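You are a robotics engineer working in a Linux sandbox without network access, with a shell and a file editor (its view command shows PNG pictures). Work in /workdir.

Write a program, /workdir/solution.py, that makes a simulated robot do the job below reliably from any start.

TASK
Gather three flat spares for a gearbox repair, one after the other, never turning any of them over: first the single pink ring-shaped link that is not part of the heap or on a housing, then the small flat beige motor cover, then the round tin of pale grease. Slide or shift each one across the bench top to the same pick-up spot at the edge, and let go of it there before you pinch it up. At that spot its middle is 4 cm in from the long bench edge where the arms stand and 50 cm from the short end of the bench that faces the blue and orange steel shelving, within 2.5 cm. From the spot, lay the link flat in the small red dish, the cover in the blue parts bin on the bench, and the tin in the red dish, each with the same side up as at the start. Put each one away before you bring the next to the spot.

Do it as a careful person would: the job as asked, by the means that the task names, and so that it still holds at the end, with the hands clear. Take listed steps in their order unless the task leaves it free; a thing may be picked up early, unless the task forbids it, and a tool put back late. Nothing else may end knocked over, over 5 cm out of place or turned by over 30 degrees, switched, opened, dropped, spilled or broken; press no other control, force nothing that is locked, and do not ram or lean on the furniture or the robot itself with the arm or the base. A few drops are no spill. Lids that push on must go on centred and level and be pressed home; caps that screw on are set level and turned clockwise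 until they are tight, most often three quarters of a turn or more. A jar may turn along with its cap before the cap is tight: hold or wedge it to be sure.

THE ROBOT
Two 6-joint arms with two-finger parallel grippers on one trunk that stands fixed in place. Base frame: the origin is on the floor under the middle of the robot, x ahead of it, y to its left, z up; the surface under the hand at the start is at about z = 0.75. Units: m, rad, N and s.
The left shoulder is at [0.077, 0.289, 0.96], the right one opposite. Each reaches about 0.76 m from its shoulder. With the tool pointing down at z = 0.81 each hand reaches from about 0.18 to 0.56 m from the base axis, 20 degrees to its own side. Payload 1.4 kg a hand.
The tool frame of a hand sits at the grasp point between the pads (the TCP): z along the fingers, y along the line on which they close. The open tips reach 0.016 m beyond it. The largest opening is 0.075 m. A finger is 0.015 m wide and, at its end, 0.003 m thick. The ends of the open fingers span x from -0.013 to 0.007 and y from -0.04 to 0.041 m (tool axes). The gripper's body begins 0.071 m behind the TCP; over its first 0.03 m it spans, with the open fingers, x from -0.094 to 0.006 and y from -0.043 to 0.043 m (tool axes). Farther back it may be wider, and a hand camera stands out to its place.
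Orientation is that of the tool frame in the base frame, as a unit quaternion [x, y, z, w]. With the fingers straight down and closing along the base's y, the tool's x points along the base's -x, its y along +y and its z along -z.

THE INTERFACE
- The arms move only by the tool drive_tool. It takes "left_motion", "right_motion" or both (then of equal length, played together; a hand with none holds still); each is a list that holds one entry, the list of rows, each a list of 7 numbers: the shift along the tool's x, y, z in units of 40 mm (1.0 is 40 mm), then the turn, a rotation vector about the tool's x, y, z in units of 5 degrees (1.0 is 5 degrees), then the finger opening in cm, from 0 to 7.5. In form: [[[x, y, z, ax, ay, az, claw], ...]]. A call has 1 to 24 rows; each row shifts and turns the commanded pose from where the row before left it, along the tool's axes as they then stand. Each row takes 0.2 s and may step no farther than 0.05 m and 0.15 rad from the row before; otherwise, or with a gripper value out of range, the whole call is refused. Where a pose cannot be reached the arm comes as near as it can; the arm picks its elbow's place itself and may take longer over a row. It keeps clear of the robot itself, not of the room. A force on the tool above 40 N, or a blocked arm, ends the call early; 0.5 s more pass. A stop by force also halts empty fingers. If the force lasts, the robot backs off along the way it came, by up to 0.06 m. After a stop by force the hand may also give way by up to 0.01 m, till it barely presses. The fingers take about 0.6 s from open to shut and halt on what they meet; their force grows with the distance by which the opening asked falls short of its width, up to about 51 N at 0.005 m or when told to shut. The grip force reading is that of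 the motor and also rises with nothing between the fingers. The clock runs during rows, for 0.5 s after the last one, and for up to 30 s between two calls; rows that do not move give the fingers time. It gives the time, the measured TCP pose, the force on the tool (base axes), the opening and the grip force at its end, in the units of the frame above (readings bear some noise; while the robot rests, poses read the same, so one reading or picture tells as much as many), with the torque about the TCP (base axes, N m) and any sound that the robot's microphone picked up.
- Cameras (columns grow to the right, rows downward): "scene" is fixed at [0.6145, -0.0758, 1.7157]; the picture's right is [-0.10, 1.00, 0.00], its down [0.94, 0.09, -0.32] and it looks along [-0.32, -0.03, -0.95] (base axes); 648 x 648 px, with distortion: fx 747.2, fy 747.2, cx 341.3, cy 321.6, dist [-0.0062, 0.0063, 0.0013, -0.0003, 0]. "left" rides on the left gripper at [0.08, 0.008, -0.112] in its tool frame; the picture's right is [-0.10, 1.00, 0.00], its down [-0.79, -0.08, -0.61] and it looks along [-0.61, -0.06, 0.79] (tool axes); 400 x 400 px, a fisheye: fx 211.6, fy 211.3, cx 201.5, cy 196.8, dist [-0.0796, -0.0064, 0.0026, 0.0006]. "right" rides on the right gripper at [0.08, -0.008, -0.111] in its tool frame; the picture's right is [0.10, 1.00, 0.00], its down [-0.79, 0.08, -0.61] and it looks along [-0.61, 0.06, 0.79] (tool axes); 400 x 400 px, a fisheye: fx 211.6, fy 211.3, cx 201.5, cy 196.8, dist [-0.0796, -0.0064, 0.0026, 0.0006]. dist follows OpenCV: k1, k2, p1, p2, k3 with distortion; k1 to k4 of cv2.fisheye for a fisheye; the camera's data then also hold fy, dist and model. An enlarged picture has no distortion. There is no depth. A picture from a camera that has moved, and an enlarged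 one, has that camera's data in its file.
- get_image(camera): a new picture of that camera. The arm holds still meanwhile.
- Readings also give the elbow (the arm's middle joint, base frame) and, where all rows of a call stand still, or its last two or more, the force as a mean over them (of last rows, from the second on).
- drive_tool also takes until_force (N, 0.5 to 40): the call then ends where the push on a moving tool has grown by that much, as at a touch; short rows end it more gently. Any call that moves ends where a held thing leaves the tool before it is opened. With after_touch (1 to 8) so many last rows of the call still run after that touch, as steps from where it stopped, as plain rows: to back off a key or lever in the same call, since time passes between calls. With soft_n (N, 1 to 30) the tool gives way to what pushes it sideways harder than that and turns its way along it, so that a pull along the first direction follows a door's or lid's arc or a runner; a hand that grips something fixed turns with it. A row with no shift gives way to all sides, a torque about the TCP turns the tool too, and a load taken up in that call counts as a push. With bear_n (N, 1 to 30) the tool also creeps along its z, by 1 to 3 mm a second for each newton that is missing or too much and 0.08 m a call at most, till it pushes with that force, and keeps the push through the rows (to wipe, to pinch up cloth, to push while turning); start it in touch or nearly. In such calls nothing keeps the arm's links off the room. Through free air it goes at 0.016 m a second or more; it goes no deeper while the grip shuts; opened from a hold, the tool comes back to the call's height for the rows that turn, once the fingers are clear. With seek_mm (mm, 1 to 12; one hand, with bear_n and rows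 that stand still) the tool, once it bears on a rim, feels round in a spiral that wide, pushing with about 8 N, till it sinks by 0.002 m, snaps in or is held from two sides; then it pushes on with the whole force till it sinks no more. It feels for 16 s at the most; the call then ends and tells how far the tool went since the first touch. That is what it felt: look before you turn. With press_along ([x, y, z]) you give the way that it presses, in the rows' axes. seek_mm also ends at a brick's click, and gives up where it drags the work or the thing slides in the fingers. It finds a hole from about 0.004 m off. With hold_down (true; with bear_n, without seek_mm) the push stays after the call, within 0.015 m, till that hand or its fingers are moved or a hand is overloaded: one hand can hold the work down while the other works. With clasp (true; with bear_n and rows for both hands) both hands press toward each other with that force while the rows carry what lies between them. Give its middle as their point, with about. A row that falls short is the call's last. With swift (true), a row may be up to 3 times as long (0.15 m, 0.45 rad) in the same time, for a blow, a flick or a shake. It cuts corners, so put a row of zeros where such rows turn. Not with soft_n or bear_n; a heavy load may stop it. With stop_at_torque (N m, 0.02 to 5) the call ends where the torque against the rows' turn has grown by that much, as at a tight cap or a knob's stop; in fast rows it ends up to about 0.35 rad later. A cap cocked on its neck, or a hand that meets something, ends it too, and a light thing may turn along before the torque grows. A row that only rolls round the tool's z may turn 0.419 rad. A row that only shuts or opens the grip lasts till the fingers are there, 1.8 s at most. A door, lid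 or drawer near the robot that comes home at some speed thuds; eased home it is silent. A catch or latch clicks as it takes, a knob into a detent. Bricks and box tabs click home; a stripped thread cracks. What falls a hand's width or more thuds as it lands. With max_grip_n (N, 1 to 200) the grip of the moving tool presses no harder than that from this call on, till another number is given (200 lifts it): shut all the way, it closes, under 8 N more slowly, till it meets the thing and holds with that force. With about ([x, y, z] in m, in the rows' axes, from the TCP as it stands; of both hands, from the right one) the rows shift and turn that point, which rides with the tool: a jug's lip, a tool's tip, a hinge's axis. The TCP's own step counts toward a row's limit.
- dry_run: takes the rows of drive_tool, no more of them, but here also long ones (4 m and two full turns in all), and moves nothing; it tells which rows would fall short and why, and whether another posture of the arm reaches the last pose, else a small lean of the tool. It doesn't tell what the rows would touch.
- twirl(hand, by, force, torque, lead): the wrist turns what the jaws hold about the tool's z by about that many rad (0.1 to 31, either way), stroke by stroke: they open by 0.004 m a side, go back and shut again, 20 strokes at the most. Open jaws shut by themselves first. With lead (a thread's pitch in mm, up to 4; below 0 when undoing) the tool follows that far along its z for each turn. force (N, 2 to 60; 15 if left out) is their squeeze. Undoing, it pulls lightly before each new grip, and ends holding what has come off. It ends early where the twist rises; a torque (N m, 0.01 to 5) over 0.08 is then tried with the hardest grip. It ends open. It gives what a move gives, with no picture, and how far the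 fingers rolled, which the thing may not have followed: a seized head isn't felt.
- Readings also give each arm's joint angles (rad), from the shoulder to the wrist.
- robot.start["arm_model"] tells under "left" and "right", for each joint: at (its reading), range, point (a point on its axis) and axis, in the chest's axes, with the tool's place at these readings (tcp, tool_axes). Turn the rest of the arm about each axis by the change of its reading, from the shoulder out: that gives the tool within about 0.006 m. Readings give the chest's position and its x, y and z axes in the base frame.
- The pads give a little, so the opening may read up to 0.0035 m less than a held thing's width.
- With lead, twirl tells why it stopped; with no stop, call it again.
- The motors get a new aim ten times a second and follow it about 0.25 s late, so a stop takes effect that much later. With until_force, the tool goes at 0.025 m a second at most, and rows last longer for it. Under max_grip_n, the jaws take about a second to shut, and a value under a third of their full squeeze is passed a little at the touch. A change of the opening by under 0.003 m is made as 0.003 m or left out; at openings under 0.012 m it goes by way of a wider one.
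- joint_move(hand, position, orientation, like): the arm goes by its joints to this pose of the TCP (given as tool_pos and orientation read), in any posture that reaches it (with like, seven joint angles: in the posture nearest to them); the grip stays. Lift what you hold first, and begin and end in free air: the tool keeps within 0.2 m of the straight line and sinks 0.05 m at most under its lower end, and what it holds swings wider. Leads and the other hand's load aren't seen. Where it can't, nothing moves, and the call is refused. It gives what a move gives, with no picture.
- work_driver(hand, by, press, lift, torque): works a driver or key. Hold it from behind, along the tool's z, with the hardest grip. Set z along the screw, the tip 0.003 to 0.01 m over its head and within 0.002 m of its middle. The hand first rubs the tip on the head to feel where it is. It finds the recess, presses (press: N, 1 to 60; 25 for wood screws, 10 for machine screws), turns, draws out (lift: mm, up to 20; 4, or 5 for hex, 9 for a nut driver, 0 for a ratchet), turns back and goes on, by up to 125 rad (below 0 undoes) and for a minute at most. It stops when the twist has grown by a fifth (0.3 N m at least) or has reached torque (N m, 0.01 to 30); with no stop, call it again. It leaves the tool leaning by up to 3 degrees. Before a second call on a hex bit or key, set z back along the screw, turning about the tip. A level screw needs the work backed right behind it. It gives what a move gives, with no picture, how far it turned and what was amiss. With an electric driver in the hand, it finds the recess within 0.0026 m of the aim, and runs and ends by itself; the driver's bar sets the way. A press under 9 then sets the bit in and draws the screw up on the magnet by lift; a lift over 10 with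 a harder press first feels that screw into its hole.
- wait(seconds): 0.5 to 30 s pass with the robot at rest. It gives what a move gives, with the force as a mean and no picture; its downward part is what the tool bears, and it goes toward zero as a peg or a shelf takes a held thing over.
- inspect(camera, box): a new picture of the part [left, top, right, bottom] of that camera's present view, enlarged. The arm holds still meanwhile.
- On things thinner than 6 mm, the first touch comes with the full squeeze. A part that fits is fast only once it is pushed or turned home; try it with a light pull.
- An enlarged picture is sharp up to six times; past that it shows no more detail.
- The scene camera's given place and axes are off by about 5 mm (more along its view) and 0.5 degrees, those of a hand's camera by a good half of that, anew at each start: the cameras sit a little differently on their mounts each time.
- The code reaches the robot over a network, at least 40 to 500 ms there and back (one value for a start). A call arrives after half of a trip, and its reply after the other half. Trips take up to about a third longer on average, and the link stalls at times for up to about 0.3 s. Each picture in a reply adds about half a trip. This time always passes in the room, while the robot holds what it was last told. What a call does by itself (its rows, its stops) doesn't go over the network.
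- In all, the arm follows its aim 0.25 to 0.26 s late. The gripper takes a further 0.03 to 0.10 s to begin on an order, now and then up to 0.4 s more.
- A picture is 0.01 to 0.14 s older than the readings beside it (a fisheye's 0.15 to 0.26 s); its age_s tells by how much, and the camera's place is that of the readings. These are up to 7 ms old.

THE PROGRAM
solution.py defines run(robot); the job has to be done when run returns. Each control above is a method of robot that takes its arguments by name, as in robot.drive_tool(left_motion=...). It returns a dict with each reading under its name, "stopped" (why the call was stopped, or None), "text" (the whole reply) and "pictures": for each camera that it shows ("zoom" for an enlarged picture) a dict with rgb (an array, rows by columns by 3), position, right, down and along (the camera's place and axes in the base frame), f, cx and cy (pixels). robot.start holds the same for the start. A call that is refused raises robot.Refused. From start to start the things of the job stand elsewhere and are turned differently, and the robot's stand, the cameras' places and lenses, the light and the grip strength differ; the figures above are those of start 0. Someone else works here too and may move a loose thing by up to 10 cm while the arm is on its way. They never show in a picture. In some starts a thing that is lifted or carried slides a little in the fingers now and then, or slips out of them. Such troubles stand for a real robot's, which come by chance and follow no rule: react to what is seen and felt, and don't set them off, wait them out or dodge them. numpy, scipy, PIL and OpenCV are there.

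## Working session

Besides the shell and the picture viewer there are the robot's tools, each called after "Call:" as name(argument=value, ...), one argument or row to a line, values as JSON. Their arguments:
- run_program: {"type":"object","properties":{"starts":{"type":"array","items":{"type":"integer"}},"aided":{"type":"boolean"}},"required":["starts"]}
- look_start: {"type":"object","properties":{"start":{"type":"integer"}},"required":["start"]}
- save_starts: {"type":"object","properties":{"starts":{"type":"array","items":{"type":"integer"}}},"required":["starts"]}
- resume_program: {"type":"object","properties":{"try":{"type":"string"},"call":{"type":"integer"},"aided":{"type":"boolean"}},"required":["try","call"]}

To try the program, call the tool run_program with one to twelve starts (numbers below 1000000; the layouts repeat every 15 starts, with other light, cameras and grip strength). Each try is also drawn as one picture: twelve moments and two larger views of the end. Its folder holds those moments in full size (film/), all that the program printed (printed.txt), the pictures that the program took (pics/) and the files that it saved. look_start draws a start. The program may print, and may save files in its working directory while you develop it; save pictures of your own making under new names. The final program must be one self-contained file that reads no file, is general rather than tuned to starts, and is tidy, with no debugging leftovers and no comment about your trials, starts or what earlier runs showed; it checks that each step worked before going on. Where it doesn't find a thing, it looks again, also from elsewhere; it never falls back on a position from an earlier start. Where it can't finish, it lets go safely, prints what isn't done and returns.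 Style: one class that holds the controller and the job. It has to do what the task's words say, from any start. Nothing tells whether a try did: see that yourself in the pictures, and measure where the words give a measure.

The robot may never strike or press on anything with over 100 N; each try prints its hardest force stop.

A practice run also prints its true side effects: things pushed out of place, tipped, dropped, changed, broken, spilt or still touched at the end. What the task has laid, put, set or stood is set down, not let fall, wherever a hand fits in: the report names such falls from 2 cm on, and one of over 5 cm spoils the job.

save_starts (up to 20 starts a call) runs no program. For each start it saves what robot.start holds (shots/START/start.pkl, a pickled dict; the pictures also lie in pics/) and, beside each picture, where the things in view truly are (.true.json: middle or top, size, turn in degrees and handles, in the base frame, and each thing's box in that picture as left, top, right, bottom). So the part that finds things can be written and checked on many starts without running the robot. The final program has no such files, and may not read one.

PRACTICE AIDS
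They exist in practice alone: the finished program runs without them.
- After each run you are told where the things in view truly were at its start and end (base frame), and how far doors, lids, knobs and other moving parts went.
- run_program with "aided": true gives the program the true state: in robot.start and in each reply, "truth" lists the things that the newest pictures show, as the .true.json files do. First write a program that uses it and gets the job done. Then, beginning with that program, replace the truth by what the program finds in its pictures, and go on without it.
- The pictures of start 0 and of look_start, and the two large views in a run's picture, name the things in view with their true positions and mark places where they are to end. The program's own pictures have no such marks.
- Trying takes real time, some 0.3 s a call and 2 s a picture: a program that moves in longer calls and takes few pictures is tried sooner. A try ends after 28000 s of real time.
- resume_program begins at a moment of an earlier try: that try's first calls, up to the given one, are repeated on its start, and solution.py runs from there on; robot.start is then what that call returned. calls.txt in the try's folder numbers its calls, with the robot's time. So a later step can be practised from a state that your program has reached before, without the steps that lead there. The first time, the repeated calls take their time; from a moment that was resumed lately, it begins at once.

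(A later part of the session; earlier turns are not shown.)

Call:
run_program(
  starts=[0],
  aided=true,
)

```text
start 0: the program ran to its end; ended at 53 s after 58 calls; force stops 0; side effects: none; picture: runs/003_start0/film.png
truly, at the start (base frame, m): crank link middle [0.416, -0.078, 0.752], turned 80.0 degrees; bare bench strip top [0.395, 0.25, 0.75], turned 90.0 degrees; reject dish top [0.484, 0.013, 0.754], turned 74.0 degrees; motor cover middle [0.291, -0.013, 0.756], turned -152.0 degrees; pin bin top [0.555, -0.252, 0.754], turned 93.0 degrees; grease tin middle [0.35, 0.065, 0.76], turned -95.0 degrees; reject dish middle [0.484, 0.013, 0.762], turned 74.0 degrees; pin bin middle [0.555, -0.252, 0.787], turned 93.0 degrees; marker pen middle [0.66, -0.02, 0.759], turned 102.0 degrees
truly, at the end (base frame, m): crank link middle [0.416, -0.078, 0.752], turned 80.0 degrees; bare bench strip top [0.395, 0.25, 0.75], turned 90.0 degrees; reject dish top [0.484, 0.013, 0.754], turned 74.0 degrees; motor cover middle [0.291, -0.013, 0.756], turned -152.0 degrees; pin bin top [0.555, -0.252, 0.754], turned 93.0 degrees; grease tin middle [0.35, 0.065, 0.76], turned -95.0 degrees; pin bin middle [0.555, -0.252, 0.787], turned 93.0 degrees; reject dish middle [0.484, 0.013, 0.762], turned 74.0 degrees; marker pen middle [0.66, -0.02, 0.759], turned 102.0 degrees; rubber stamp middle [0.7, -0.37, 0.789], turned -180.0 degrees; ink pad middle [0.625, -0.475, 0.758], turned 90.0 degrees; bare housing middle [0.611, 0.396, 0.761], turned 81.0 degrees
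m 31.1 [ 0.3616 -0.137   0.9043] [ 0.8  -0.57  0.  ] [-3.6, -0.6, -0.7] 0.0749 None []
x+2mm 32.0 [ 0.3631 -0.1368  0.9049] [ 0.8  -0.69  0.  ] [-4.9, -1.8, -1.3] 0.0749 None []
x+2mm 32.9 [ 0.3633 -0.1373  0.9041] [ 0.8  -0.57  0.  ] [-3.4, -1.2, -0.1] 0.0749 None []
go right [0.416, -0.078, 0.81] 34.5 [ 0.4188 -0.0825  0.8112] [-0.23 -0.11  0.23] [-7.9, -5.3, 1.6] 0.0749 None []
2.51 times; it has an f, cx and cy of its own {'position': array([ 0.3381, -0.0902,  0.9232]), 'right': array([-0.1016,  0.9949, -0.0035]), 'down': array([0.7861, 0.0824, 0.6127]), 'along': array([ 0.6098,  0.0595, -0.7903]), 'f': 531.5, 'cx': 204.6, 'cy': 252.0, 'age_s': 0.246, 'rgb': (400, 400, 3)}
go right [0.33, -0.2, 0.8] 36.5 [ 0.331  -0.196   0.7969] [-0.34  0.34 -0.23] [4.7, 2.9, -2.0] 0.0296 None []
go right [0.33, -0.2, 0.785] 37.4 [ 0.3327 -0.198   0.7905] [-0.11 -0.69 -0.23] [-0.9, 0.3, 0.9] 0.0296 None []
down 3mm 38.3 [ 0.332  -0.1983  0.7867] [-0.23 -0.46 -0.23] [0.1, 1.1, 1.3] 0.0296 None []
down 3mm 39.1 [ 0.3328 -0.1989  0.7837] [-0.11 -0.57 -0.11] [0.2, 1.3, 3.4] 0.0296 None []
down 3mm 40.0 [ 0.3313 -0.1996  0.78  ] [-0.23 -0.46 -0.23] [-0.1, 0.2, 0.9] 0.0296 None []
down 3mm 40.8 [ 0.3315 -0.1993  0.7771] [-0.23 -0.46 -0.23] [-0.3, 0.1, 1.8] 0.0296 None []
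down 3mm 41.7 [ 0.3322 -0.1995  0.7743] [-0.11 -0.46 -0.23] [-0.6, 0.6, 0.9] 0.0296 None []
down 3mm 42.5 [ 0.3329 -0.1994  0.7711] [-0.11 -0.46 -0.23] [0.2, 0.2, 1.2] 0.0296 None []
down 3mm 43.4 [ 0.3324 -0.1993  0.7684] [-0.11 -0.46 -0.23] [0.5, 1.0, 1.4] 0.0296 None []
down 3mm 44.3 [ 0.332  -0.1997  0.7659] [-0.11 -0.46 -0.23] [-0.4, 0.7, 3.3] 0.0299 None []
down 3mm 45.1 [ 0.3321 -0.1997  0.7658] [-0.11 -0.46 -0.23] [-0.8, -0.4, 5.1] 0.0296 None []
down 3mm 46.0 [ 0.3321 -0.1997  0.7657] [-0.11 -0.46 -0.23] [-2.3, -0.4, 8.3] 0.0296 None []
down 3mm 46.8 [ 0.332  -0.1997  0.7656] [-0.11 -0.46 -0.23] [-2.3, 1.0, 11.2] 0.0296 None []
down 3mm 47.6 [ 0.332  -0.1997  0.7656] [-0.11 -0.46 -0.23] [-2.5, -0.1, 12.8] 0.0296 None []
down 3mm 48.5 [ 0.3319 -0.1994  0.7655] [-0.11 -0.46 -0.23] [-3.1, -1.3, 15.7] 0.0296 None []
down 3mm 49.3 [ 0.3321 -0.1997  0.7654] [-0.23 -0.34 -0.23] [-3.1, 0.3, 16.9] 0.0296 None []
down 3mm 50.2 [ 0.3321 -0.1997  0.7654] [-0.23 -0.34 -0.23] [-4.3, -1.5, 18.9] 0.0296 None []
down 3mm 51.0 [ 0.332  -0.1993  0.7653] [-0.23 -0.23 -0.23] [-2.9, -1.5, 21.3] 0.0296 None []
go right [0.33, -0.2, 0.85] 52.5 [ 0.3244 -0.2005  0.8184] [-0.34  0.46  0.23] [0.3, -0.5, -3.9] 0.0296 None []
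```

```bash
cd /workdir; ls runs/003_start0 runs/003_start0/pics; head -c 7000 runs/003_start0/printed.txt; head -5 runs/003_start0/calls.txt | cut -c1-300
```

```text
runs/003_start0:
calls.txt
film
film.png
log.pkl
pics
printed.txt
solution.py

runs/003_start0/pics:
000_left.json
000_left.png
000_right.json
000_right.png
000_scene.json
000_scene.png
004_scene.json
004_scene.png
005_zoom.json
005_zoom.png
006_zoom.json
006_zoom.png
007_zoom.json
007_zoom.png
043_right.json
043_right.png
044_zoom.json
044_zoom.png
066_zoom.json
066_zoom.png
['Refused', 'start']
go left [0.25, 0.45, 1.0] 3.0 [0.2485 0.4485 1.0015] [0.46 0.   0.11] [-2.7, -3.5, -2.9] 0.0749 None []
time_s: 3.0
left_tool_pos: [0.2485, 0.4485, 1.0015]
left_orientation: [-0.001, 1.0, 0.004, 0.0]
left_wrist_force: [-2.7, -3.5, -2.9]
left_moment: [0.07, -0.04, 0.06]
left_finger_gap: 0.0749
left_grasp_force: 0.0
left_joint angles: [-0.564, 0.012, 0.0, 1.73, 1.396, 1.578, -0.562]
left_elbow: [0.0801, 0.3121, 1.224]
right_tool_pos: [0.2699, -0.1955, 1.0328]
right_orientation: [0.001, 1.0, 0.003, -0.002]
right_wrist_force: [1.3, -0.1, -0.3]
right_moment: [0.02, 0.0, -0.01]
right_finger_gap: 0.0749
right_grasp_force: 0.0
right_joint angles: [0.387, 0.028, 0.0, 1.588, 1.527, 1.566, 0.387]
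right_elbow: [0.0848, -0.2898, 1.224]
left joints allow a turn about the tool's z of: [1.396, -2.793]
chest position: [-0.0, 0.0001, 0.96]
chest axes: [[1.0, 0.0, 0.0], [0.0, 1.0, 0.0], [0.0, 0.0, 1.0]]
dict_keys(['stopped', 'text', 'time_s', 'left_tool_pos', 'left_orientation', 'left_wrist_force', 'left_moment', 'left_finger_gap', 'left_grasp_force', 'left_joint angles', 'left_elbow', 'right_tool_pos', 'right_orientation', 'right_wrist_force', 'right_moment', 'right_finger_gap', 'right_grasp_force', 'right_joint angles', 'right_elbow', "left joints allow a turn about the tool's z of", 'chest position', 'chest axes', 'truth', 'pictures'])
go right [0.25, -0.45, 1.0] 5.5 [ 0.2464 -0.4498  1.    ] [-0.34  0.46 -0.  ] [-3.5, 1.9, -2.3] 0.0749 None []
taken dict_keys(['stopped', 'text', 'taken', 'truth', 'pictures'])
15.05 times; it has an f, cx and cy of its own {'position': array([ 0.6145, -0.0758,  1.7157]), 'right': array([-0.097 ,  0.9953,  0.    ]), 'down': array([ 0.9419,  0.0918, -0.3232]), 'along': array([-0.3217, -0.0313, -0.9463]), 'f': 11244.2, 'cx': 42.2, 'cy': -1156.2, 'age_s': 0.05, 'rgb': (648, 648, 3)}
5.40 times; it has an f, cx and cy of its own {'position': array([ 0.6145, -0.0758,  1.7157]), 'right': array([-0.097 ,  0.9953,  0.    ]), 'down': array([ 0.9419,  0.0918, -0.3232]), 'along': array([-0.3217, -0.0313, -0.9463]), 'f': 4032.9, 'cx': -209.0, 'cy': 170.9, 'age_s': 0.036, 'rgb': (648, 648, 3)}
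5.89 times; it has an f, cx and cy of its own {'position': array([ 0.6145, -0.0758,  1.7157]), 'right': array([-0.097 ,  0.9953,  0.    ]), 'down': array([ 0.9419,  0.0918, -0.3232]), 'along': array([-0.3217, -0.0313, -0.9463]), 'f': 4401.8, 'cx': -169.4, 'cy': -579.5, 'age_s': 0.022, 'rgb': (648, 648, 3)}
right hand would fall short: row 2 (row 2: joint 4 at its end (1 is at the shoulder); short by 0.128 m and 0.0 rad; no clear posture reaches the last pose from here)
go right [0.35, -0.15, 0.9] 9.7 [ 0.3555 -0.1507  0.9029] [ 0.69 -0.46  0.23] [1.8, 0.8, 0.0] 0.0749 None []
zero 10.5 [ 0.3556 -0.1504  0.9027] [ 0.69 -0.46  0.23] [-1.4, -1.4, 0.3] 0.0749 None []
zero 11.4 [ 0.3556 -0.1504  0.9027] [ 0.69 -0.46  0.23] [-0.4, -0.4, -0.9] 0.0749 None []
zero 12.2 [ 0.3556 -0.1504  0.9027] [ 0.69 -0.46  0.23] [-1.1, 0.0, 0.3] 0.0749 None []
y+2mm 13.1 [ 0.3554 -0.1496  0.9029] [ 0.69 -0.46  0.23] [-2.6, -1.8, -0.1] 0.0749 None []
y+2mm 13.9 [ 0.3545 -0.1474  0.9029] [ 0.69 -0.46  0.23] [-2.8, -2.4, 0.2] 0.0749 None []
y+2mm 14.8 [ 0.3536 -0.1456  0.9029] [ 0.69 -0.46  0.23] [-3.2, -1.9, -1.4] 0.0749 None []
y+2mm 15.6 [ 0.354  -0.1434  0.9033] [ 0.8  -0.57  0.23] [-3.4, -2.2, -2.0] 0.0749 None []
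y+2mm 16.5 [ 0.3541 -0.1411  0.9037] [ 0.8  -0.69  0.23] [-4.6, -2.4, -0.6] 0.0749 None []
y+2mm 17.4 [ 0.3542 -0.1387  0.9038] [ 0.8  -0.69  0.23] [-4.1, -2.5, -0.4] 0.0749 None []
up 2mm 18.2 [ 0.3546 -0.1388  0.9049] [ 0.8  -0.69  0.23] [-3.6, -2.7, -1.8] 0.0749 None []
up 2mm 19.1 [ 0.3538 -0.139   0.9063] [ 0.69 -0.46  0.23] [-6.2, -4.1, -1.0] 0.0749 None []
up 2mm 19.9 [ 0.3539 -0.1393  0.9078] [ 0.69 -0.34  0.23] [-2.6, -2.2, -1.1] 0.0749 None []
up 2mm 20.8 [ 0.3534 -0.1396  0.909 ] [ 0.57 -0.23  0.23] [-1.7, -1.6, -1.9] 0.0749 None []
up 2mm 21.7 [ 0.354  -0.1388  0.9115] [ 0.57 -0.34  0.23] [-2.8, -1.9, -1.2] 0.0749 None []
up 2mm 22.6 [ 0.3537 -0.1392  0.9126] [ 0.57 -0.23  0.23] [-2.0, -1.1, -1.8] 0.0749 None []
down 2mm 23.4 [ 0.3538 -0.139   0.9126] [ 0.57 -0.23  0.23] [-2.7, -2.1, -1.3] 0.0749 None []
down 2mm 24.3 [ 0.3549 -0.1383  0.9123] [ 0.69 -0.46  0.23] [-2.1, -2.0, 0.9] 0.0749 None []
down 2mm 25.1 [ 0.3551 -0.1383  0.9123] [ 0.8  -0.46  0.23] [-0.3, -0.5, 0.4] 0.0749 None []
down 2mm 26.0 [ 0.3563 -0.1383  0.9115] [ 0.92 -0.8   0.11] [3.3, 1.4, 2.0] 0.0749 None []
down 2mm 26.9 [ 0.3557 -0.138   0.9095] [ 0.92 -0.8   0.23] [-0.1, 0.5, 1.1] 0.0749 None []
down 2mm 27.7 [ 0.356  -0.1376  0.9082] [ 0.92 -0.8   0.23] [1.0, 0.0, 1.6] 0.0749 None []
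x+2mm 28.6 [ 0.3562 -0.1376  0.9062] [ 0.8  -0.57  0.23] [-2.8, -1.1, 0.2] 0.0749 None []
x+2mm 29.4 [ 0.3567 -0.1379  0.9042] [ 0.57 -0.34  0.11] [-4.8, -2.9, -1.1] 0.0749 None []
x+2mm 30.3 [ 0.3591 -0.1377  0.9045] [ 0.69 -0.46  0.  ] [-6.9, -3.5, -0.9] 0.0749 None []
x+2mm 31.1 [ 0.3616 -0.137   0.9043] [ 0.8  -0.57  0.  ] [-3.6, -0.6, -0.7] 0.0749 None []
x+2mm 32.0 [ 0.3631 -0.1368  0.9049] [ 0.8  -0.69  0.  ] [-4.9, -1.8, -1.3] 0.0749 None []
x+2mm 32.9 [ 0.3633 -0.1373  0.9041] [ 0.8  -0.57  0.  ] [-3.4, -1.2, -0.1] 0.0749 None []
go right [0.416, -0.078, 0.81] 34.5 [ 0.4188 -0.0825  0.8112] [-0.23 -0.11  0.23] [-7.9, -5.3, 1.6] 0.0749 None []
2.51 times; it has an f, cx and cy of its own {'position': array([ 0.3381, -0.0902,  0.9232]), 'right': array([-0.1016,  0.9949, -0.0035]), 'down': array([0.7861, 0.0824, 0.6127]), 'along': array([ 0.6098,  0.0595, -0.7903]), 'f': 531.5, 'cx': 204.6, 'cy': 252.0, 'age_s': 0.246, 'rgb': (400, 400, 3)}
go right [0.33, -0.2, 0.8] 36.5 [ 0.331  -0.196   0.7969] [-0.34  0.34 -0.23] [4.7, 2.9, -2.0] 0.0296 None []
go right [0.33, -0.2, 0.785] 37.4 [ 0.3327 -0.198   0.7905] [-0.11 -0.69 -0.23] [-0.9, 0.3, 0.9] 0.0296 None []
down 3mm 38.3 [ 0.332  -0.1983  0.7867] [-0.23 -0.46 -0.23] [0.1, 1.1, 1.3] 0.0296 None []
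down 3mm 39.1 [ 0.3328 -0.1989  0.7837] [-0.11 -0.57 -0.11] [0.2, 1.3, 3.4] 0.0296 None []
down 3mm 40.0 [ 0.3313 -0.1996  0.78  ] [-0.23 -0.46 -0.23] [-0.1, 0.2, 0.9] 0.0296 None []
down 3mm 40.8 [ 0.3315 -0.1993  0.7771] [-0.23 -0.46 -0.23] [-0.3, 0.1, 1.8] 0.0296 None []
down 3mm 41.7 [ 0.3322 -0.1995  0.7743] [-0.11 -0.46 -0.23] [-0.6, 0.6, 0.9] 0.0296 None []
down 3mm 42.5 [ 0.3329 -0.1994  0.7711] [-0.11 -0.46 -0.23] [0.2, 0.2, 1.2] 0.0296 None []
down 3mm 43.4 [ 0.3324 -0.1993  0.7684] [-0.11 -0.46 -0.23] [0.5, 1.0, 1.4] 0.0296 None []
down 3mm 44.3 [ 0.332  -0.1997  0.7659] [-0.11 -0.46 -0.23] [-0.4, 0.7, 3.3] 0.0299 None []
down 3mm 45.1 [ 0.3321 -0.1997  0.7658] [-0.11 -0.46 -0.23] [-0.8, -0.4, 5.1] 0.0296 None []
down 3mm 46.0 [ 0.3321 -0.1997  0.7657] [-0.11 -0.46 -0.23] [-2.3, -0.4, 8.3] 0.0296 None []
down 3mm 46.8 [ 0.332  -0.1997  0.7656] [-0.11 -0.46 -0.23] [-2.3, 1.0, 11.2] 0.0296 None []
down 3mm 47.6 [ 0.332  -0.1997  0.7656] [-0.11 -0.46 -0.23] [-2.5, -0.1, 12.8] 0.0296 None []
down 3mm 48.5 [ 0.3319 -0.1994  0.7655] [-0.11 -0.46 -1 3.0 s drive_tool
2 5.5 s drive_tool
3 5.6 s get_image
4 5.9 s inspect
5 6.1 s inspect
```

```bash
cd /workdir; python3 -c "
import pickle, numpy as np, cv2
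L=pickle.load(open('runs/003_start0/log.pkl','rb'))
ims=[cv2.resize(p['rgb'],(600,600),interpolation=cv2.INTER_CUBIC) for t,r in L for p in r['pictures'].values()]
print(len(ims))
ims=ims[1:]
cv2.imwrite('view/h.png',np.vstack([np.hstack(ims[:3]),np.hstack(ims[3:6])])[...,::-1])
for t,r in L:
    if r['pictures']: print(t,r['truth'] if t=='right' else '', r.get('taken'))
"
```

```text
7
scene  
zoom  None
zoom  None
zoom  None
right [{'name': 'crank link', 'centre': [0.416, -0.078, 0.752], 'size': [0.028, 0.019, 0.003], 'yaw': 80.0, 'tilt': 0, 'foot_top_z': [0.75, 0.753]}, {'name': 'bare bench strip', 'top': [0.395, 0.25, 0.75], 'size': [1.6, 0.25], 'yaw': 90.0}, {'name': 'reject dish', 'top': [0.484, 0.013, 0.754], 'size': [0.086, 0.056], 'yaw': 74.0}, {'name': 'motor cover', 'centre': [0.291, -0.013, 0.756], 'size': [0.056, 0.037, 0.012], 'yaw': -152.0, 'tilt': 0, 'foot_top_z': [0.75, 0.762]}, {'name': 'pin bin', 'top': [0.555, -0.252, 0.754], 'size': [0.13, 0.18], 'yaw': 93.0}, {'name': 'grease tin', 'centre': [0.35, 0.065, 0.76], 'size': [0.042, 0.042, 0.02], 'yaw': -95.0, 'tilt': 0, 'foot_top_z': [0.75, 0.77]}, {'name': 'reject dish', 'centre': [0.484, 0.013, 0.762], 'size': [0.1, 0.07, 0.025], 'yaw': 74.0, 'tilt': 0, 'foot_top_z': [0.75, 0.775]}, {'name': 'pin bin', 'centre': [0.555, -0.252, 0.787], 'size': [0.15, 0.2, 0.075], 'yaw': 93.0, 'tilt': 0, 'foot_top_z': [0.75, 0.825]}, {'name': 'marker pen', 'centre': [0.66, -0.02, 0.759], 'size': [0.135, 0.02, 0.018], 'yaw': 102.0, 'tilt': 0, 'foot_top_z': [0.75, 0.768]}, {'name': 'toy motor', 'centre': [0.777, -0.044, 0.772], 'size': [0.02, 0.037, 0.015], 'yaw': 91.0, 'tilt': 0, 'foot_top_z': [0.765, 0.78]}, {'name': 'toy motor', 'centre': [0.776, -0.019, 0.772], 'size': [0.02, 0.037, 0.015], 'yaw': 92.0, 'tilt': 0, 'foot_top_z':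 [0.765, 0.78]}, {'name': 'toy motor', 'centre': [0.775, 0.031, 0.772], 'size': [0.02, 0.037, 0.015], 'yaw': 92.0, 'tilt': 0, 'foot_top_z': [0.765, 0.78]}, {'name': 'rubber stamp', 'centre': [0.7, -0.37, 0.789], 'size': [0.062, 0.032, 0.078], 'yaw': -180.0, 'tilt': 0, 'foot_top_z': [0.75, 0.828], 'handles': [[0.7, -0.37, 0.811]]}, {'name': 'blister tray', 'centre': [0.839, 0.02, 0.771], 'size': [0.19, 0.204, 0.014], 'yaw': 91.0, 'tilt': 0, 'foot_top_z': [0.764, 0.778]}, {'name': 'blister tray', 'centre': [0.847, 0.013, 0.757], 'size': [0.19, 0.204, 0.014], 'yaw': 93.0, 'tilt': 0, 'foot_top_z': [0.75, 0.764]}, {'name': 'bare housing', 'centre': [0.611, 0.396, 0.761], 'size': [0.057, 0.12, 0.022], 'yaw': 81.0, 'tilt': 0, 'foot_top_z': [0.75, 0.772]}] 
zoom  None
zoom  None
```

View /workdir/view/h.png

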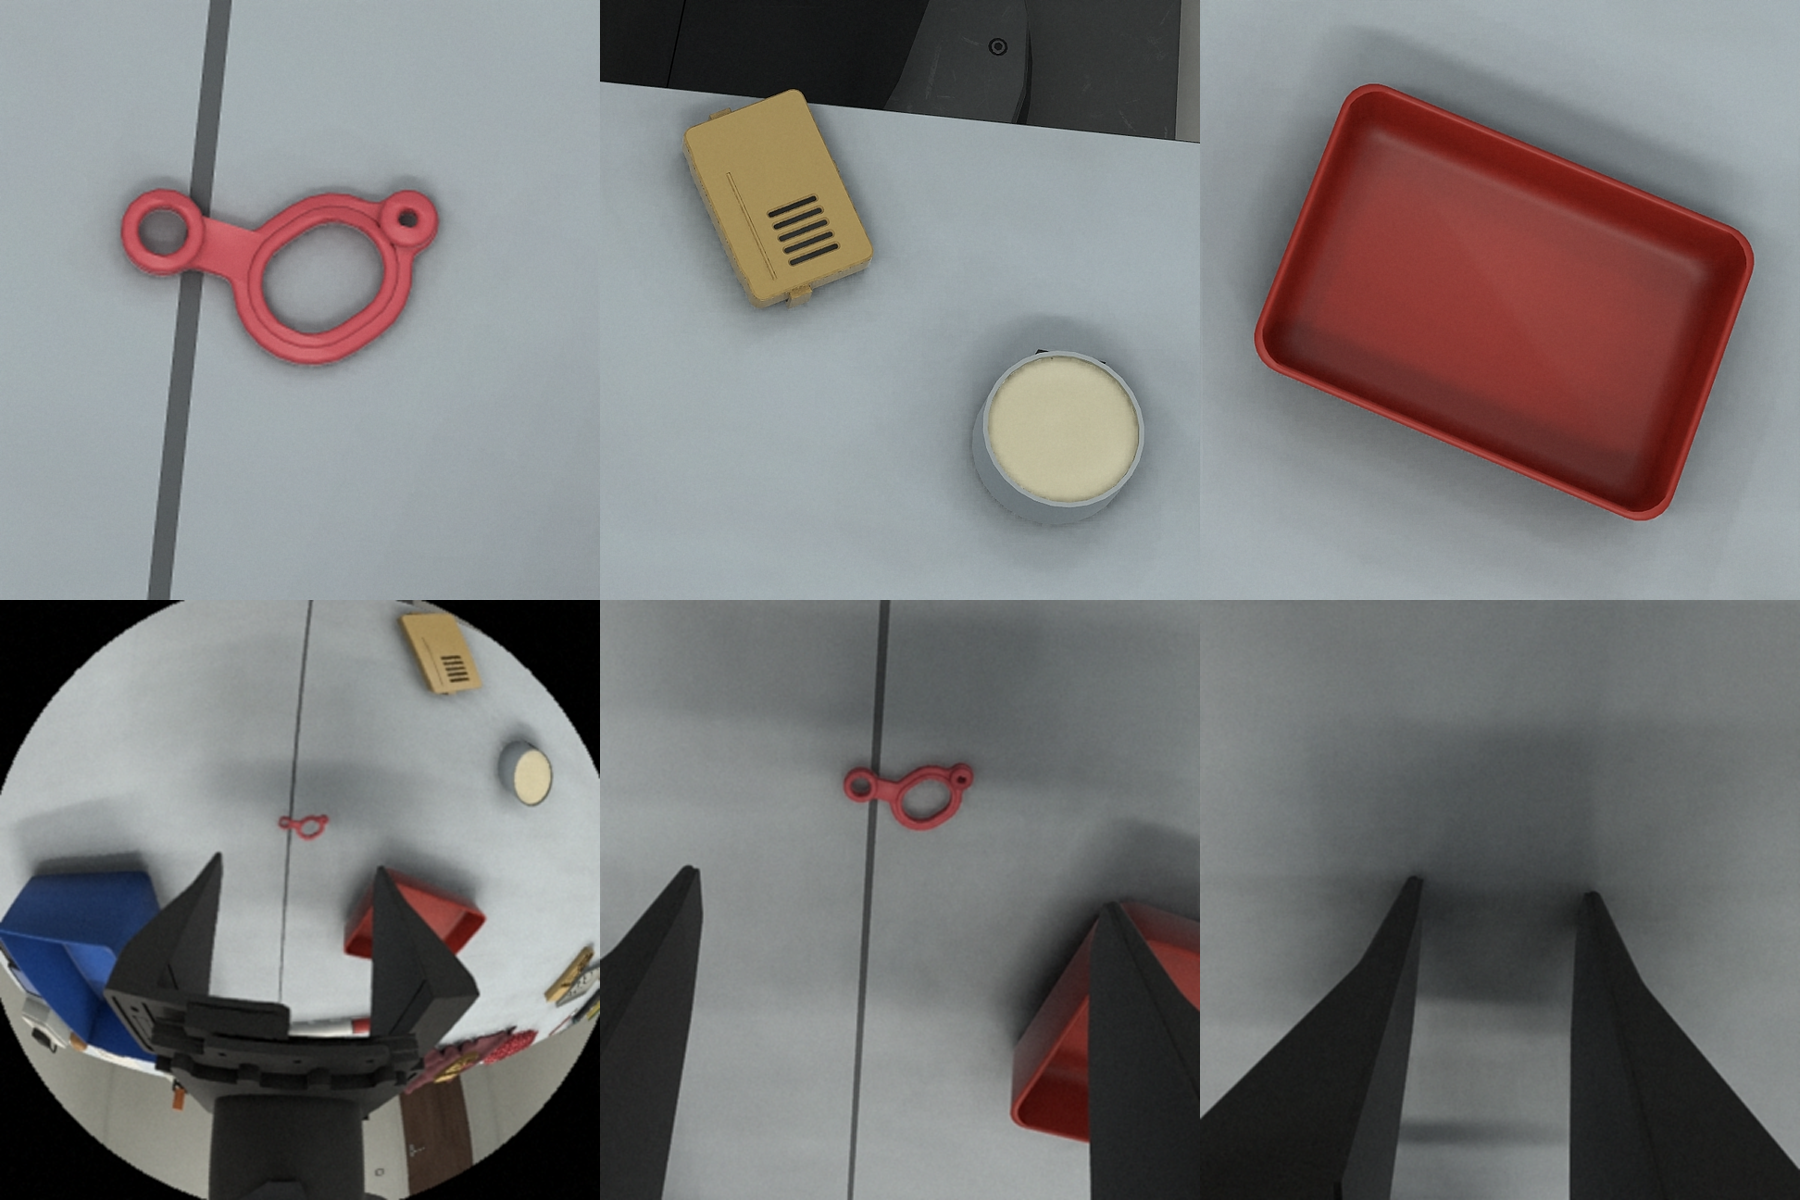

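```bash
cd /workdir; cat > exp_head.py <<'EOF'
import numpy as np, pickle
from scipy.spatial.transform import Rotation as Rot
LOG=[]
def pose(r,h): return np.array(r[h+'_tool_pos']), Rot.from_quat(r[h+'_orientation'])
def down(yaw=0,lean=0): return Rot.from_euler('z',yaw,degrees=True)*Rot.from_euler('y',180-lean,degrees=True)
def rows(p0,R0,p1,R1,gap,step=0.03,n=None):
    rv=(R0.inv()*R1).as_rotvec()
    n=n or max(1,int(np.ceil(max(np.linalg.norm(p1-p0)/step,np.linalg.norm(rv)/0.13))))
    out=[];R=R0
    for i in range(n):
        out.append(list(R.inv().apply((p1-p0)/n)/0.04)+list(np.degrees(rv/n)/5)+[gap*100])
        R=R*Rot.from_rotvec(rv/n)
    return [[float(x) for x in r] for r in out]
class E:
    def __init__(s,robot):
        s.robot=robot; s.r=robot.start; s.cmd={h:pose(s.r,h) for h in('left','right')}; LOG.append(('start',robot.start,None))
    def note(s,tag,r):
        if 'right_tool_pos' in r: s.r=r
        LOG.append((tag,r,s.r if r is not s.r else None)); return r
    def go(s,h,p,R,gap=0.075,step=0.03,n=None,hold=0,**kw):
        p=np.array(p,float); rr=rows(*s.cmd[h],p,R,gap,step,n)+[[0,0,0,0,0,0,gap*100]]*hold
        for k in range(0,len(rr),24):
            r=s.note('go',s.robot.drive_tool(**{h+'_motion':[rr[k:k+24]]},**kw))
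        s.cmd[h]=(p,R)
        pm,Rm=pose(r,h)
        print(h,r['time_s'],np.round(p,4),np.round((pm-p)*1000,1),np.round((Rm*R.inv()).as_rotvec(degrees=True),1),r[h+'_wrist_force'],r[h+'_finger_gap'],r[h+'_grasp_force'],r['stopped'])
        return r
    def pic(s,c,tag=None): return s.note(tag or c,s.robot.get_image(camera=c))
    def zoom(s,c,box,tag=None): return s.note(tag or 'zoom_'+c,s.robot.inspect(camera=c,box=[int(x) for x in box]))
    def save(s): pickle.dump(LOG,open('log.pkl','wb'))
    def scene_zoom(s,p,half,tag=None):
        c=s.robot.start['pictures']['scene']; d=np.array(p)-c['position']; z=d@c['along']
        u=c['cx']+c['f']*(d@c['right'])/z; v=c['cy']+c['f']*(d@c['down'])/z; k=c['f']*half/z
        return s.zoom('scene',np.clip([u-k,v-k,u+k,v+k],0,647),tag)
EOF
cat exp_head.py > solution.py; cat >> solution.py <<'EOF'
def run(robot):
    e=E(robot)
    T={t['name']:np.array(t['centre']) for t in robot.start['truth'] if 'centre' in t}
    e.go('left',[0.25,0.45,1.0],down()); e.go('right',[0.25,-0.45,1.0],down())
    e.pic('scene')
    for n,hf in (('crank link',0.05),('motor cover',0.06),('grease tin',0.06),('reject dish',0.08),('pin bin',0.16)):
        e.scene_zoom(T[n],hf,n)
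    for h,s in (('right',-1),('left',1)):
        e.go(h,[0.33,0.2*s,0.92],down())
        for (x,y,z,yaw,lean) in [(0.33,0.15,0.86,0,0),(0.33,0.05,0.86,0,0),(0.33,0.05,0.81,0,0),(0.33,0.05,0.86,0,0),(0.40,0.05,0.86,0,0),(0.33,0.05,0.86,0,0),(0.33,-0.05,0.86,0,0),(0.33,0.05,0.86,0,0),
                 (0.33,0.05,0.86,-45,0),(0.33,0.05,0.86,-90,0),(0.33,0.05,0.86,0,0),(0.33,0.05,0.86,45,0),(0.33,0.05,0.86,0,0),(0.33,0.05,0.86,0,15),(0.33,0.05,0.86,0,0),(0.33,0.05,0.86,0,-15),(0.47,0.05,0.87,-25,8),(0.52,0.07,0.87,-25,15),(0.26,0.1,0.86,0,0)]:
            e.go(h,[x,y*s,z],down(yaw*s,lean),hold=1); e.pic(h)
        e.go(h,[0.33,0.2*s,0.92],down())
        e.go(h,[0.25,0.45*s,1.0],down())
    e.save()
EOF
```

```text
(no output)
```

Call:
run_program(
  starts=[0,2,4],
  aided=true,
)

```text
start 0: the program ran to its end; ended at 98 s after 90 calls; force stops 0; side effects: none; picture: runs/004_start0/film.png
truly, at the start (base frame, m): crank link middle [0.416, -0.078, 0.752], turned 80.0 degrees; bare bench strip top [0.395, 0.25, 0.75], turned 90.0 degrees; reject dish top [0.484, 0.013, 0.754], turned 74.0 degrees; motor cover middle [0.291, -0.013, 0.756], turned -152.0 degrees; pin bin top [0.555, -0.252, 0.754], turned 93.0 degrees; grease tin middle [0.35, 0.065, 0.76], turned -95.0 degrees; reject dish middle [0.484, 0.013, 0.762], turned 74.0 degrees; pin bin middle [0.555, -0.252, 0.787], turned 93.0 degrees; marker pen middle [0.66, -0.02, 0.759], turned 102.0 degrees
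truly, at the end (base frame, m): crank link middle [0.416, -0.078, 0.752], turned 80.0 degrees; bare bench strip top [0.395, 0.25, 0.75], turned 90.0 degrees; reject dish top [0.484, 0.013, 0.754], turned 74.0 degrees; motor cover middle [0.291, -0.013, 0.756], turned -152.0 degrees; pin bin top [0.555, -0.252, 0.754], turned 93.0 degrees; grease tin middle [0.35, 0.065, 0.76], turned -95.0 degrees; pin bin middle [0.555, -0.252, 0.787], turned 93.0 degrees; bare housing middle [0.611, 0.396, 0.761], turned 81.0 degrees
truly, parts that move: contact arm turns from -4 (shut) to 100 (open) degrees: 100 at the start, 100 to 100 on the way, 100 at the end
3.4, -0.6, 1.1] 0.0749 0.0 None
right 44.9 [ 0.52 -0.07  0.87] [-2.8 -1.3  4.7] [-0.1  0.  -0.2] [-7.1, -3.5, -0.7] 0.0749 0.1 None
right 47.8 [ 0.26 -0.1   0.86] [ 3.4 -1.  -0.7] [-0.3 -0.1  0.1] [4.0, 1.4, -0.7] 0.0749 0.0 None
right 49.7 [ 0.33 -0.2   0.92] [ 1.9 -1.1 -2.4] [-0.5 -0.3 -0.2] [-2.4, -0.5, -1.3] 0.0749 0.0 None
right 52.3 [ 0.25 -0.45  1.  ] [-1.9  0.8 -0.1] [-0.6 -0.1 -0.2] [-2.0, 2.5, -2.5] 0.0749 0.0 None
left 55.0 [0.33 0.2  0.92] [-4.1 -1.1  2.2] [ 0.   0.3 -0.2] [-1.9, 1.4, -0.2] 0.0749 0.0 None
left 56.4 [0.33 0.15 0.86] [ 1.1 -3.6  5. ] [-0.5 -0.6 -0.2] [0.3, 0.7, 0.6] 0.0749 0.1 None
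left 58.3 [0.33 0.05 0.86] [-1.6 -1.8  1.7] [-0.5 -0.1 -0.3] [0.0, 0.9, -0.3] 0.0749 0.0 None
left 59.7 [0.33 0.05 0.81] [ 0.3 -2.8  4.7] [-0.6 -0.2 -0.2] [-2.0, 2.4, 1.7] 0.0749 0.1 None
left 61.2 [0.33 0.05 0.86] [-3.5 -0.2 -3.3] [ 0.2  0.8 -0.2] [2.0, -0.9, -2.0] 0.0749 0.1 None
left 62.9 [0.4  0.05 0.86] [-2.9 -2.6  2.9] [-0.5 -0.2  0.1] [-5.1, 3.0, -0.7] 0.0749 0.0 None
left 64.6 [0.33 0.05 0.86] [-0.5 -2.5 -2.2] [ 0.1  0.6 -0.2] [2.1, 0.2, 0.0] 0.0749 0.1 None
left 66.4 [ 0.33 -0.05  0.86] [-2.1 -1.4  3.8] [-0.6  0.  -0.2] [-4.8, 4.3, 0.0] 0.0749 0.0 None
left 68.3 [0.33 0.05 0.86] [-2.8 -0.6 -2.6] [0.3 0.7 0.2] [4.3, -4.2, -0.7] 0.0749 0.0 None
left 70.7 [0.33 0.05 0.86] [-0.8  0.6  2. ] [ 0.1 -0.1  0.4] [-1.7, 3.1, -0.6] 0.0749 0.0 None
left 73.2 [0.33 0.05 0.86] [-0.5  0.5 -5. ] [0.7 0.6 0.3] [3.9, -3.8, -0.2] 0.0749 0.0 None
left 76.8 [0.33 0.05 0.86] [-0.8 -0.4 -4.1] [ 0.5  0.5 -0.5] [7.3, -5.4, -1.3] 0.0749 0.0 None
left 79.3 [0.33 0.05 0.86] [-0.9 -0.2 -3.4] [ 0.3  0.4 -0.8] [2.5, -3.0, -0.5] 0.0749 0.1 None
left 81.8 [0.33 0.05 0.86] [-0.3  1.5  1.9] [-0.2 -0.3  0.3] [-3.5, 2.8, -0.3] 0.0749 0.0 None
left 83.4 [0.33 0.05 0.86] [ 0.   0.  -2.6] [ 0.3  0.6 -0.2] [3.5, -2.5, -0.6] 0.0749 0.1 None
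left 85.1 [0.33 0.05 0.86] [-1.7  0.9  1.3] [ 0.1 -0.2  0.1] [-4.5, 3.2, -0.8] 0.0749 0.0 None
left 86.8 [0.33 0.05 0.86] [-0.6 -0.4  2.4] [ 0.1 -0.7  0.2] [-4.1, 2.8, 0.2] 0.0749 0.1 None
left 88.8 [0.47 0.05 0.87] [-0.1 -3.5  1.5] [-0.4 -0.   0.1] [-8.1, 4.2, -1.3] 0.0749 0.1 None
left 90.3 [0.52 0.07 0.87] [-1.4  1.   1.8] [0.1 0.2 0.4] [-7.9, 4.0, -1.3] 0.0749 0.0 None
left 93.1 [0.26 0.1  0.86] [-2.   4.7 -0.9] [ 0.5  0.2 -0.1] [4.3, -3.6, -0.3] 0.0749 0.0 None
left 95.0 [0.33 0.2  0.92] [0.3 2.9 1.7] [ 0.3 -0.6  0.3] [-4.6, 0.5, -2.2] 0.0749 0.1 None
left 97.6 [0.25 0.45 1.  ] [-1.9  0.6  0. ] [0.5 0.1 0.3] [-1.9, -2.8, -2.2] 0.0749 0.0 None

start 2: the program ran to its end; ended at 90 s after 90 calls; force stops 0; side effects: none; picture: runs/004_start2/film.png
truly, at the start (base frame, m): crank link middle [0.466, -0.074, 0.752], turned -53.0 degrees; bare bench strip top [0.445, 0.3, 0.75], turned 90.0 degrees; reject dish top [0.535, 0.091, 0.754], turned 3.0 degrees; motor cover middle [0.383, 0.01, 0.756], turned -143.0 degrees; pin bin top [0.606, -0.209, 0.754], turned 1.0 degrees; grease tin middle [0.385, 0.112, 0.76], turned -42.0 degrees; reject dish middle [0.535, 0.091, 0.762], turned 3.0 degrees; pin bin middle [0.606, -0.209, 0.787], turned 1.0 degrees
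truly, at the end (base frame, m): crank link middle [0.466, -0.074, 0.752], turned -53.0 degrees; bare bench strip top [0.445, 0.3, 0.75], turned 90.0 degrees; reject dish top [0.535, 0.091, 0.754], turned 3.0 degrees; motor cover middle [0.383, 0.01, 0.756], turned -143.0 degrees; pin bin top [0.606, -0.209, 0.754], turned 1.0 degrees; grease tin middle [0.385, 0.112, 0.76], turned -42.0 degrees
truly, parts that move: zero key slides from 0 (shut) to 2 (open) mm: -0 at the start, -0 to -0 on the way, -0 at the end
] [-10.0, -5.7, -1.3] 0.0749 0.1 None
right 41.1 [ 0.52 -0.07  0.87] [ 0.2 -0.9  4.6] [ 0.1 -0.3 -0.5] [-13.3, -7.0, -2.7] 0.0749 0.0 None
right 43.8 [ 0.26 -0.1   0.86] [ 1.3 -0.6 -2.6] [-0.6  0.3 -0. ] [3.4, 2.8, 1.3] 0.0749 0.0 None
right 45.5 [ 0.33 -0.2   0.92] [ 0.  -0.7 -0.4] [-0.5 -0.2 -0.1] [-4.9, -0.8, -2.2] 0.0749 0.0 None
right 48.1 [ 0.25 -0.45  1.  ] [-0.1 -0.7 -0.6] [-0.7  0.  -0.2] [-2.7, 3.3, -1.3] 0.0749 0.0 None
left 50.7 [0.33 0.2  0.92] [-3.   1.   1.5] [-0.5  0.1 -0.1] [-5.6, 3.5, -2.4] 0.0749 0.0 None
left 52.0 [0.33 0.15 0.86] [ 2.2 -1.1  5.1] [-0.7 -0.5 -0.1] [1.5, 0.6, 1.4] 0.0749 0.0 None
left 53.7 [0.33 0.05 0.86] [-0.5  0.3  1.7] [-0.6 -0.2 -0.2] [-4.2, 4.3, -0.2] 0.0749 0.0 None
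left 55.0 [0.33 0.05 0.81] [ 1.8 -2.2  4.8] [-0.8 -0.5 -0.2] [3.3, -1.1, 1.1] 0.0749 0.1 None
left 56.3 [0.33 0.05 0.86] [-1.4  1.2 -5.8] [ 0.1  0.7 -0.1] [0.4, -0.1, -1.9] 0.0749 0.0 None
left 57.8 [0.4  0.05 0.86] [-1.2 -2.1  1.9] [-0.6 -0.3  0.2] [-5.2, 3.3, -1.5] 0.0749 0.2 None
left 59.3 [0.33 0.05 0.86] [ 0.6  0.5 -3.5] [ 0.1  0.7 -0.1] [4.1, -2.5, 0.1] 0.0749 0.1 None
left 61.0 [ 0.33 -0.05  0.86] [0.  0.5 3.3] [-0.7 -0.1 -0.2] [-7.1, 8.5, -0.7] 0.0749 0.1 None
left 62.7 [0.33 0.05 0.86] [-1.2 -0.9 -3.3] [0.2 0.8 0.3] [2.9, -3.9, -0.6] 0.0749 0.1 None
left 65.0 [0.33 0.05 0.86] [0.7 0.1 2. ] [-0.3 -0.1  0.6] [-1.4, 2.3, -0.3] 0.0749 0.0 None
left 67.2 [0.33 0.05 0.86] [-0.1  0.7 -3.2] [0.6 0.4 0.5] [2.2, -1.3, 0.2] 0.0749 0.1 None
left 70.8 [0.33 0.05 0.86] [-1.  -0.5 -3.6] [ 0.6  0.5 -0.6] [4.3, -3.1, 0.1] 0.0749 0.0 None
left 73.0 [0.33 0.05 0.86] [-1.8 -0.7 -3.3] [ 0.4  0.4 -0.6] [2.4, -2.5, -0.5] 0.0749 0.0 None
left 75.3 [0.33 0.05 0.86] [0.  1.5 1.8] [-0.2 -0.3  0.5] [-3.3, 2.8, 0.3] 0.0749 0.0 None
left 76.8 [0.33 0.05 0.86] [ 0.6  0.6 -3.5] [ 0.2  0.7 -0.1] [3.7, -2.5, -0.3] 0.0749 0.1 None
left 78.3 [0.33 0.05 0.86] [-0.5 -0.5  2. ] [-0.1 -0.6 -0. ] [-1.4, 0.9, 1.4] 0.0749 0.0 None
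left 79.8 [0.33 0.05 0.86] [-0.1  0.   1.8] [ 0.1 -0.4  0.2] [-3.9, 1.4, -0.7] 0.0749 0.1 None
left 81.7 [0.47 0.05 0.87] [ 0.1 -1.9  4.1] [-0.2 -0.2  0.1] [-7.0, 4.0, -1.6] 0.0749 0.0 None
left 83.0 [0.52 0.07 0.87] [ 0.8 -1.7  5.1] [ 0.1 -0.6  0.1] [-2.5, 2.2, -0.7] 0.0749 0.1 None
left 85.7 [0.26 0.1  0.86] [ 1.   1.2 -2.2] [0.6 0.3 0.1] [-1.0, 1.0, -1.8] 0.0749 0.0 None
left 87.3 [0.33 0.2  0.92] [-0.9 -0.8 -0.1] [ 0.5 -0.3  0.2] [-4.5, 0.4, -3.4] 0.0749 0.0 None
left 89.9 [0.25 0.45 1.  ] [-0.6 -0.9 -0.7] [0.8 0.  0.2] [-3.0, -1.9, -3.0] 0.0749 0.0 None

start 4: the program ran to its end; ended at 93 s after 90 calls; force stops 0; side effects: none; picture: runs/004_start4/film.png
truly, at the start (base frame, m): crank link middle [0.362, -0.142, 0.752], turned -179.0 degrees; bare bench strip top [0.345, 0.3, 0.75], turned 90.0 degrees; reject dish top [0.427, 0.019, 0.754], turned 58.0 degrees; motor cover middle [0.266, 0.013, 0.756], turned 40.0 degrees; pin bin top [0.508, -0.19, 0.754], turned -5.0 degrees; grease tin middle [0.316, 0.084, 0.76], turned 87.0 degrees; reject dish middle [0.427, 0.019, 0.762], turned 58.0 degrees; pin bin middle [0.508, -0.19, 0.787], turned -5.0 degrees; marker pen middle [0.61, 0.03, 0.759], turned 102.0 degrees; rubber stamp middle [0.65, -0.32, 0.789], turned -180.0 degrees; ink pad middle [0.575, -0.425, 0.758], turned 90.0 degrees
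truly, at the end (base frame, m): crank link middle [0.362, -0.142, 0.752], turned -179.0 degrees; bare bench strip top [0.345, 0.3, 0.75], turned 90.0 degrees; reject dish top [0.427, 0.019, 0.754], turned 58.0 degrees; motor cover middle [0.266, 0.013, 0.756], turned 40.0 degrees; pin bin top [0.508, -0.19, 0.754], turned -5.0 degrees; grease tin middle [0.316, 0.084, 0.76], turned 87.0 degrees; bare housing middle [0.561, 0.446, 0.761], turned 81.0 degrees; ink pad middle [0.575, -0.425, 0.758], turned 90.0 degrees; pin bin middle [0.508, -0.19, 0.787], turned -5.0 degrees
truly, parts that move: zero key slides from 0 (shut) to 2 (open) mm: -0 at the start, -0 to -0 on the way, -0 at the end; count key slides from 0 (shut) to 2 (open) mm: -0 at the start, -0 to -0 on the way, -0 at the end
] [1.2, 2.3, 1.2] 0.0751 0.0 None
right 42.7 [ 0.52 -0.07  0.87] [-2.  -0.6  5.3] [-0.1 -0.3 -0.5] [-5.8, -2.4, -1.7] 0.0751 0.0 None
right 45.5 [ 0.26 -0.1   0.86] [ 2.  -1.5 -2.9] [-0.5  0.2  0.3] [2.7, 1.9, -0.9] 0.0751 0.0 None
right 47.3 [ 0.33 -0.2   0.92] [-0.2 -1.7 -2.4] [-0.5 -0.5 -0.1] [-0.8, 0.7, -0.9] 0.0751 0.1 None
right 49.9 [ 0.25 -0.45  1.  ] [-2.5  1.2 -1.3] [-0.5  0.  -0.1] [-2.2, 2.6, -2.0] 0.0751 0.1 None
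left 52.5 [0.33 0.2  0.92] [-1.1 -0.2  1.1] [-0.7  0.2 -0.1] [-4.0, 2.1, 0.8] 0.0751 0.1 None
left 53.9 [0.33 0.15 0.86] [ 1.5 -1.5  3.9] [-0.9 -0.3 -0. ] [-0.1, 0.7, 1.2] 0.0751 0.1 None
left 55.7 [0.33 0.05 0.86] [ 0.2 -0.2  2.3] [-0.9 -0.2 -0.1] [-3.6, 3.5, 0.5] 0.0751 0.0 None
left 57.1 [0.33 0.05 0.81] [ 2.9 -2.9  5.3] [-1.  -0.3 -0.1] [0.2, 0.4, 2.0] 0.0751 0.0 None
left 58.4 [0.33 0.05 0.86] [-1.8  0.5 -4.1] [-0.2  0.7 -0.1] [-0.2, 0.9, -1.5] 0.0751 0.0 None
left 60.0 [0.4  0.05 0.86] [-3.1 -3.6  1.9] [-0.7 -0.5  0.1] [-5.3, 3.5, 0.8] 0.0751 0.0 None
left 61.6 [0.33 0.05 0.86] [ 0.8  1.  -2.9] [ 0.   0.8 -0.1] [4.2, -1.7, 1.1] 0.0751 0.0 None
left 63.4 [ 0.33 -0.05  0.86] [-0.3 -0.6  3.3] [-0.9 -0.1 -0.2] [-4.6, 5.2, -0.9] 0.0751 0.0 None
left 65.1 [0.33 0.05 0.86] [ 0.2 -1.7 -3.8] [0.2 0.8 0.2] [3.8, -3.6, 0.3] 0.0751 0.1 None
left 67.5 [0.33 0.05 0.86] [0.5 0.6 1.7] [-0.3 -0.1  0.8] [-2.0, 2.7, -0.8] 0.0751 0.2 None
left 69.9 [0.33 0.05 0.86] [ 0.2  1.3 -3.8] [0.3 0.6 0.6] [3.3, -3.2, -0.5] 0.0751 0.2 None
left 73.4 [0.33 0.05 0.86] [-1.2 -1.1 -3.6] [ 0.3  0.5 -0.7] [4.0, -3.8, -0.5] 0.0751 0.0 None
left 75.8 [0.33 0.05 0.86] [-1.  -0.2 -2.8] [ 0.4  0.5 -0.5] [-0.9, -1.4, -1.0] 0.0751 0.1 None
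left 78.1 [0.33 0.05 0.86] [0.  0.2 2.7] [-0.3 -0.6  0.7] [-1.5, 0.6, -0.1] 0.0751 0.0 None
left 79.7 [0.33 0.05 0.86] [-0.4  0.5 -2.1] [ 0.1  0.6 -0.1] [4.2, -2.4, -0.8] 0.0751 0.0 None
left 81.3 [0.33 0.05 0.86] [-0.7 -0.5  2. ] [-0.2 -0.7  0.2] [-2.8, 1.1, -0.2] 0.0751 0.1 None
left 82.8 [0.33 0.05 0.86] [-0.6 -1.1  2.7] [-0.3 -0.6  0.2] [-5.4, 1.7, -0.6] 0.0751 0.0 None
left 84.8 [0.47 0.05 0.87] [-1.7 -3.1  4.2] [-0.5 -0.3  0.2] [-7.2, 4.0, 0.0] 0.0751 0.0 None
left 86.3 [0.52 0.07 0.87] [-0.3 -1.   4.4] [-0.2 -0.4  0.3] [5.0, -2.9, 1.0] 0.0751 0.0 None
left 89.1 [0.26 0.1  0.86] [ 1.9  1.7 -2.3] [ 0.2  0.3 -0.2] [2.9, -1.2, -0.3] 0.0751 0.0 None
left 90.8 [0.33 0.2  0.92] [-1.1  0.6 -1.7] [ 0.3 -0.1 -0.1] [-5.2, 1.0, -2.9] 0.0751 0.0 None
left 93.4 [0.25 0.45 1.  ] [-1.5 -0.6 -1.2] [0.3 0.  0. ] [-2.3, -2.4, -2.8] 0.0751 0.0 None
```

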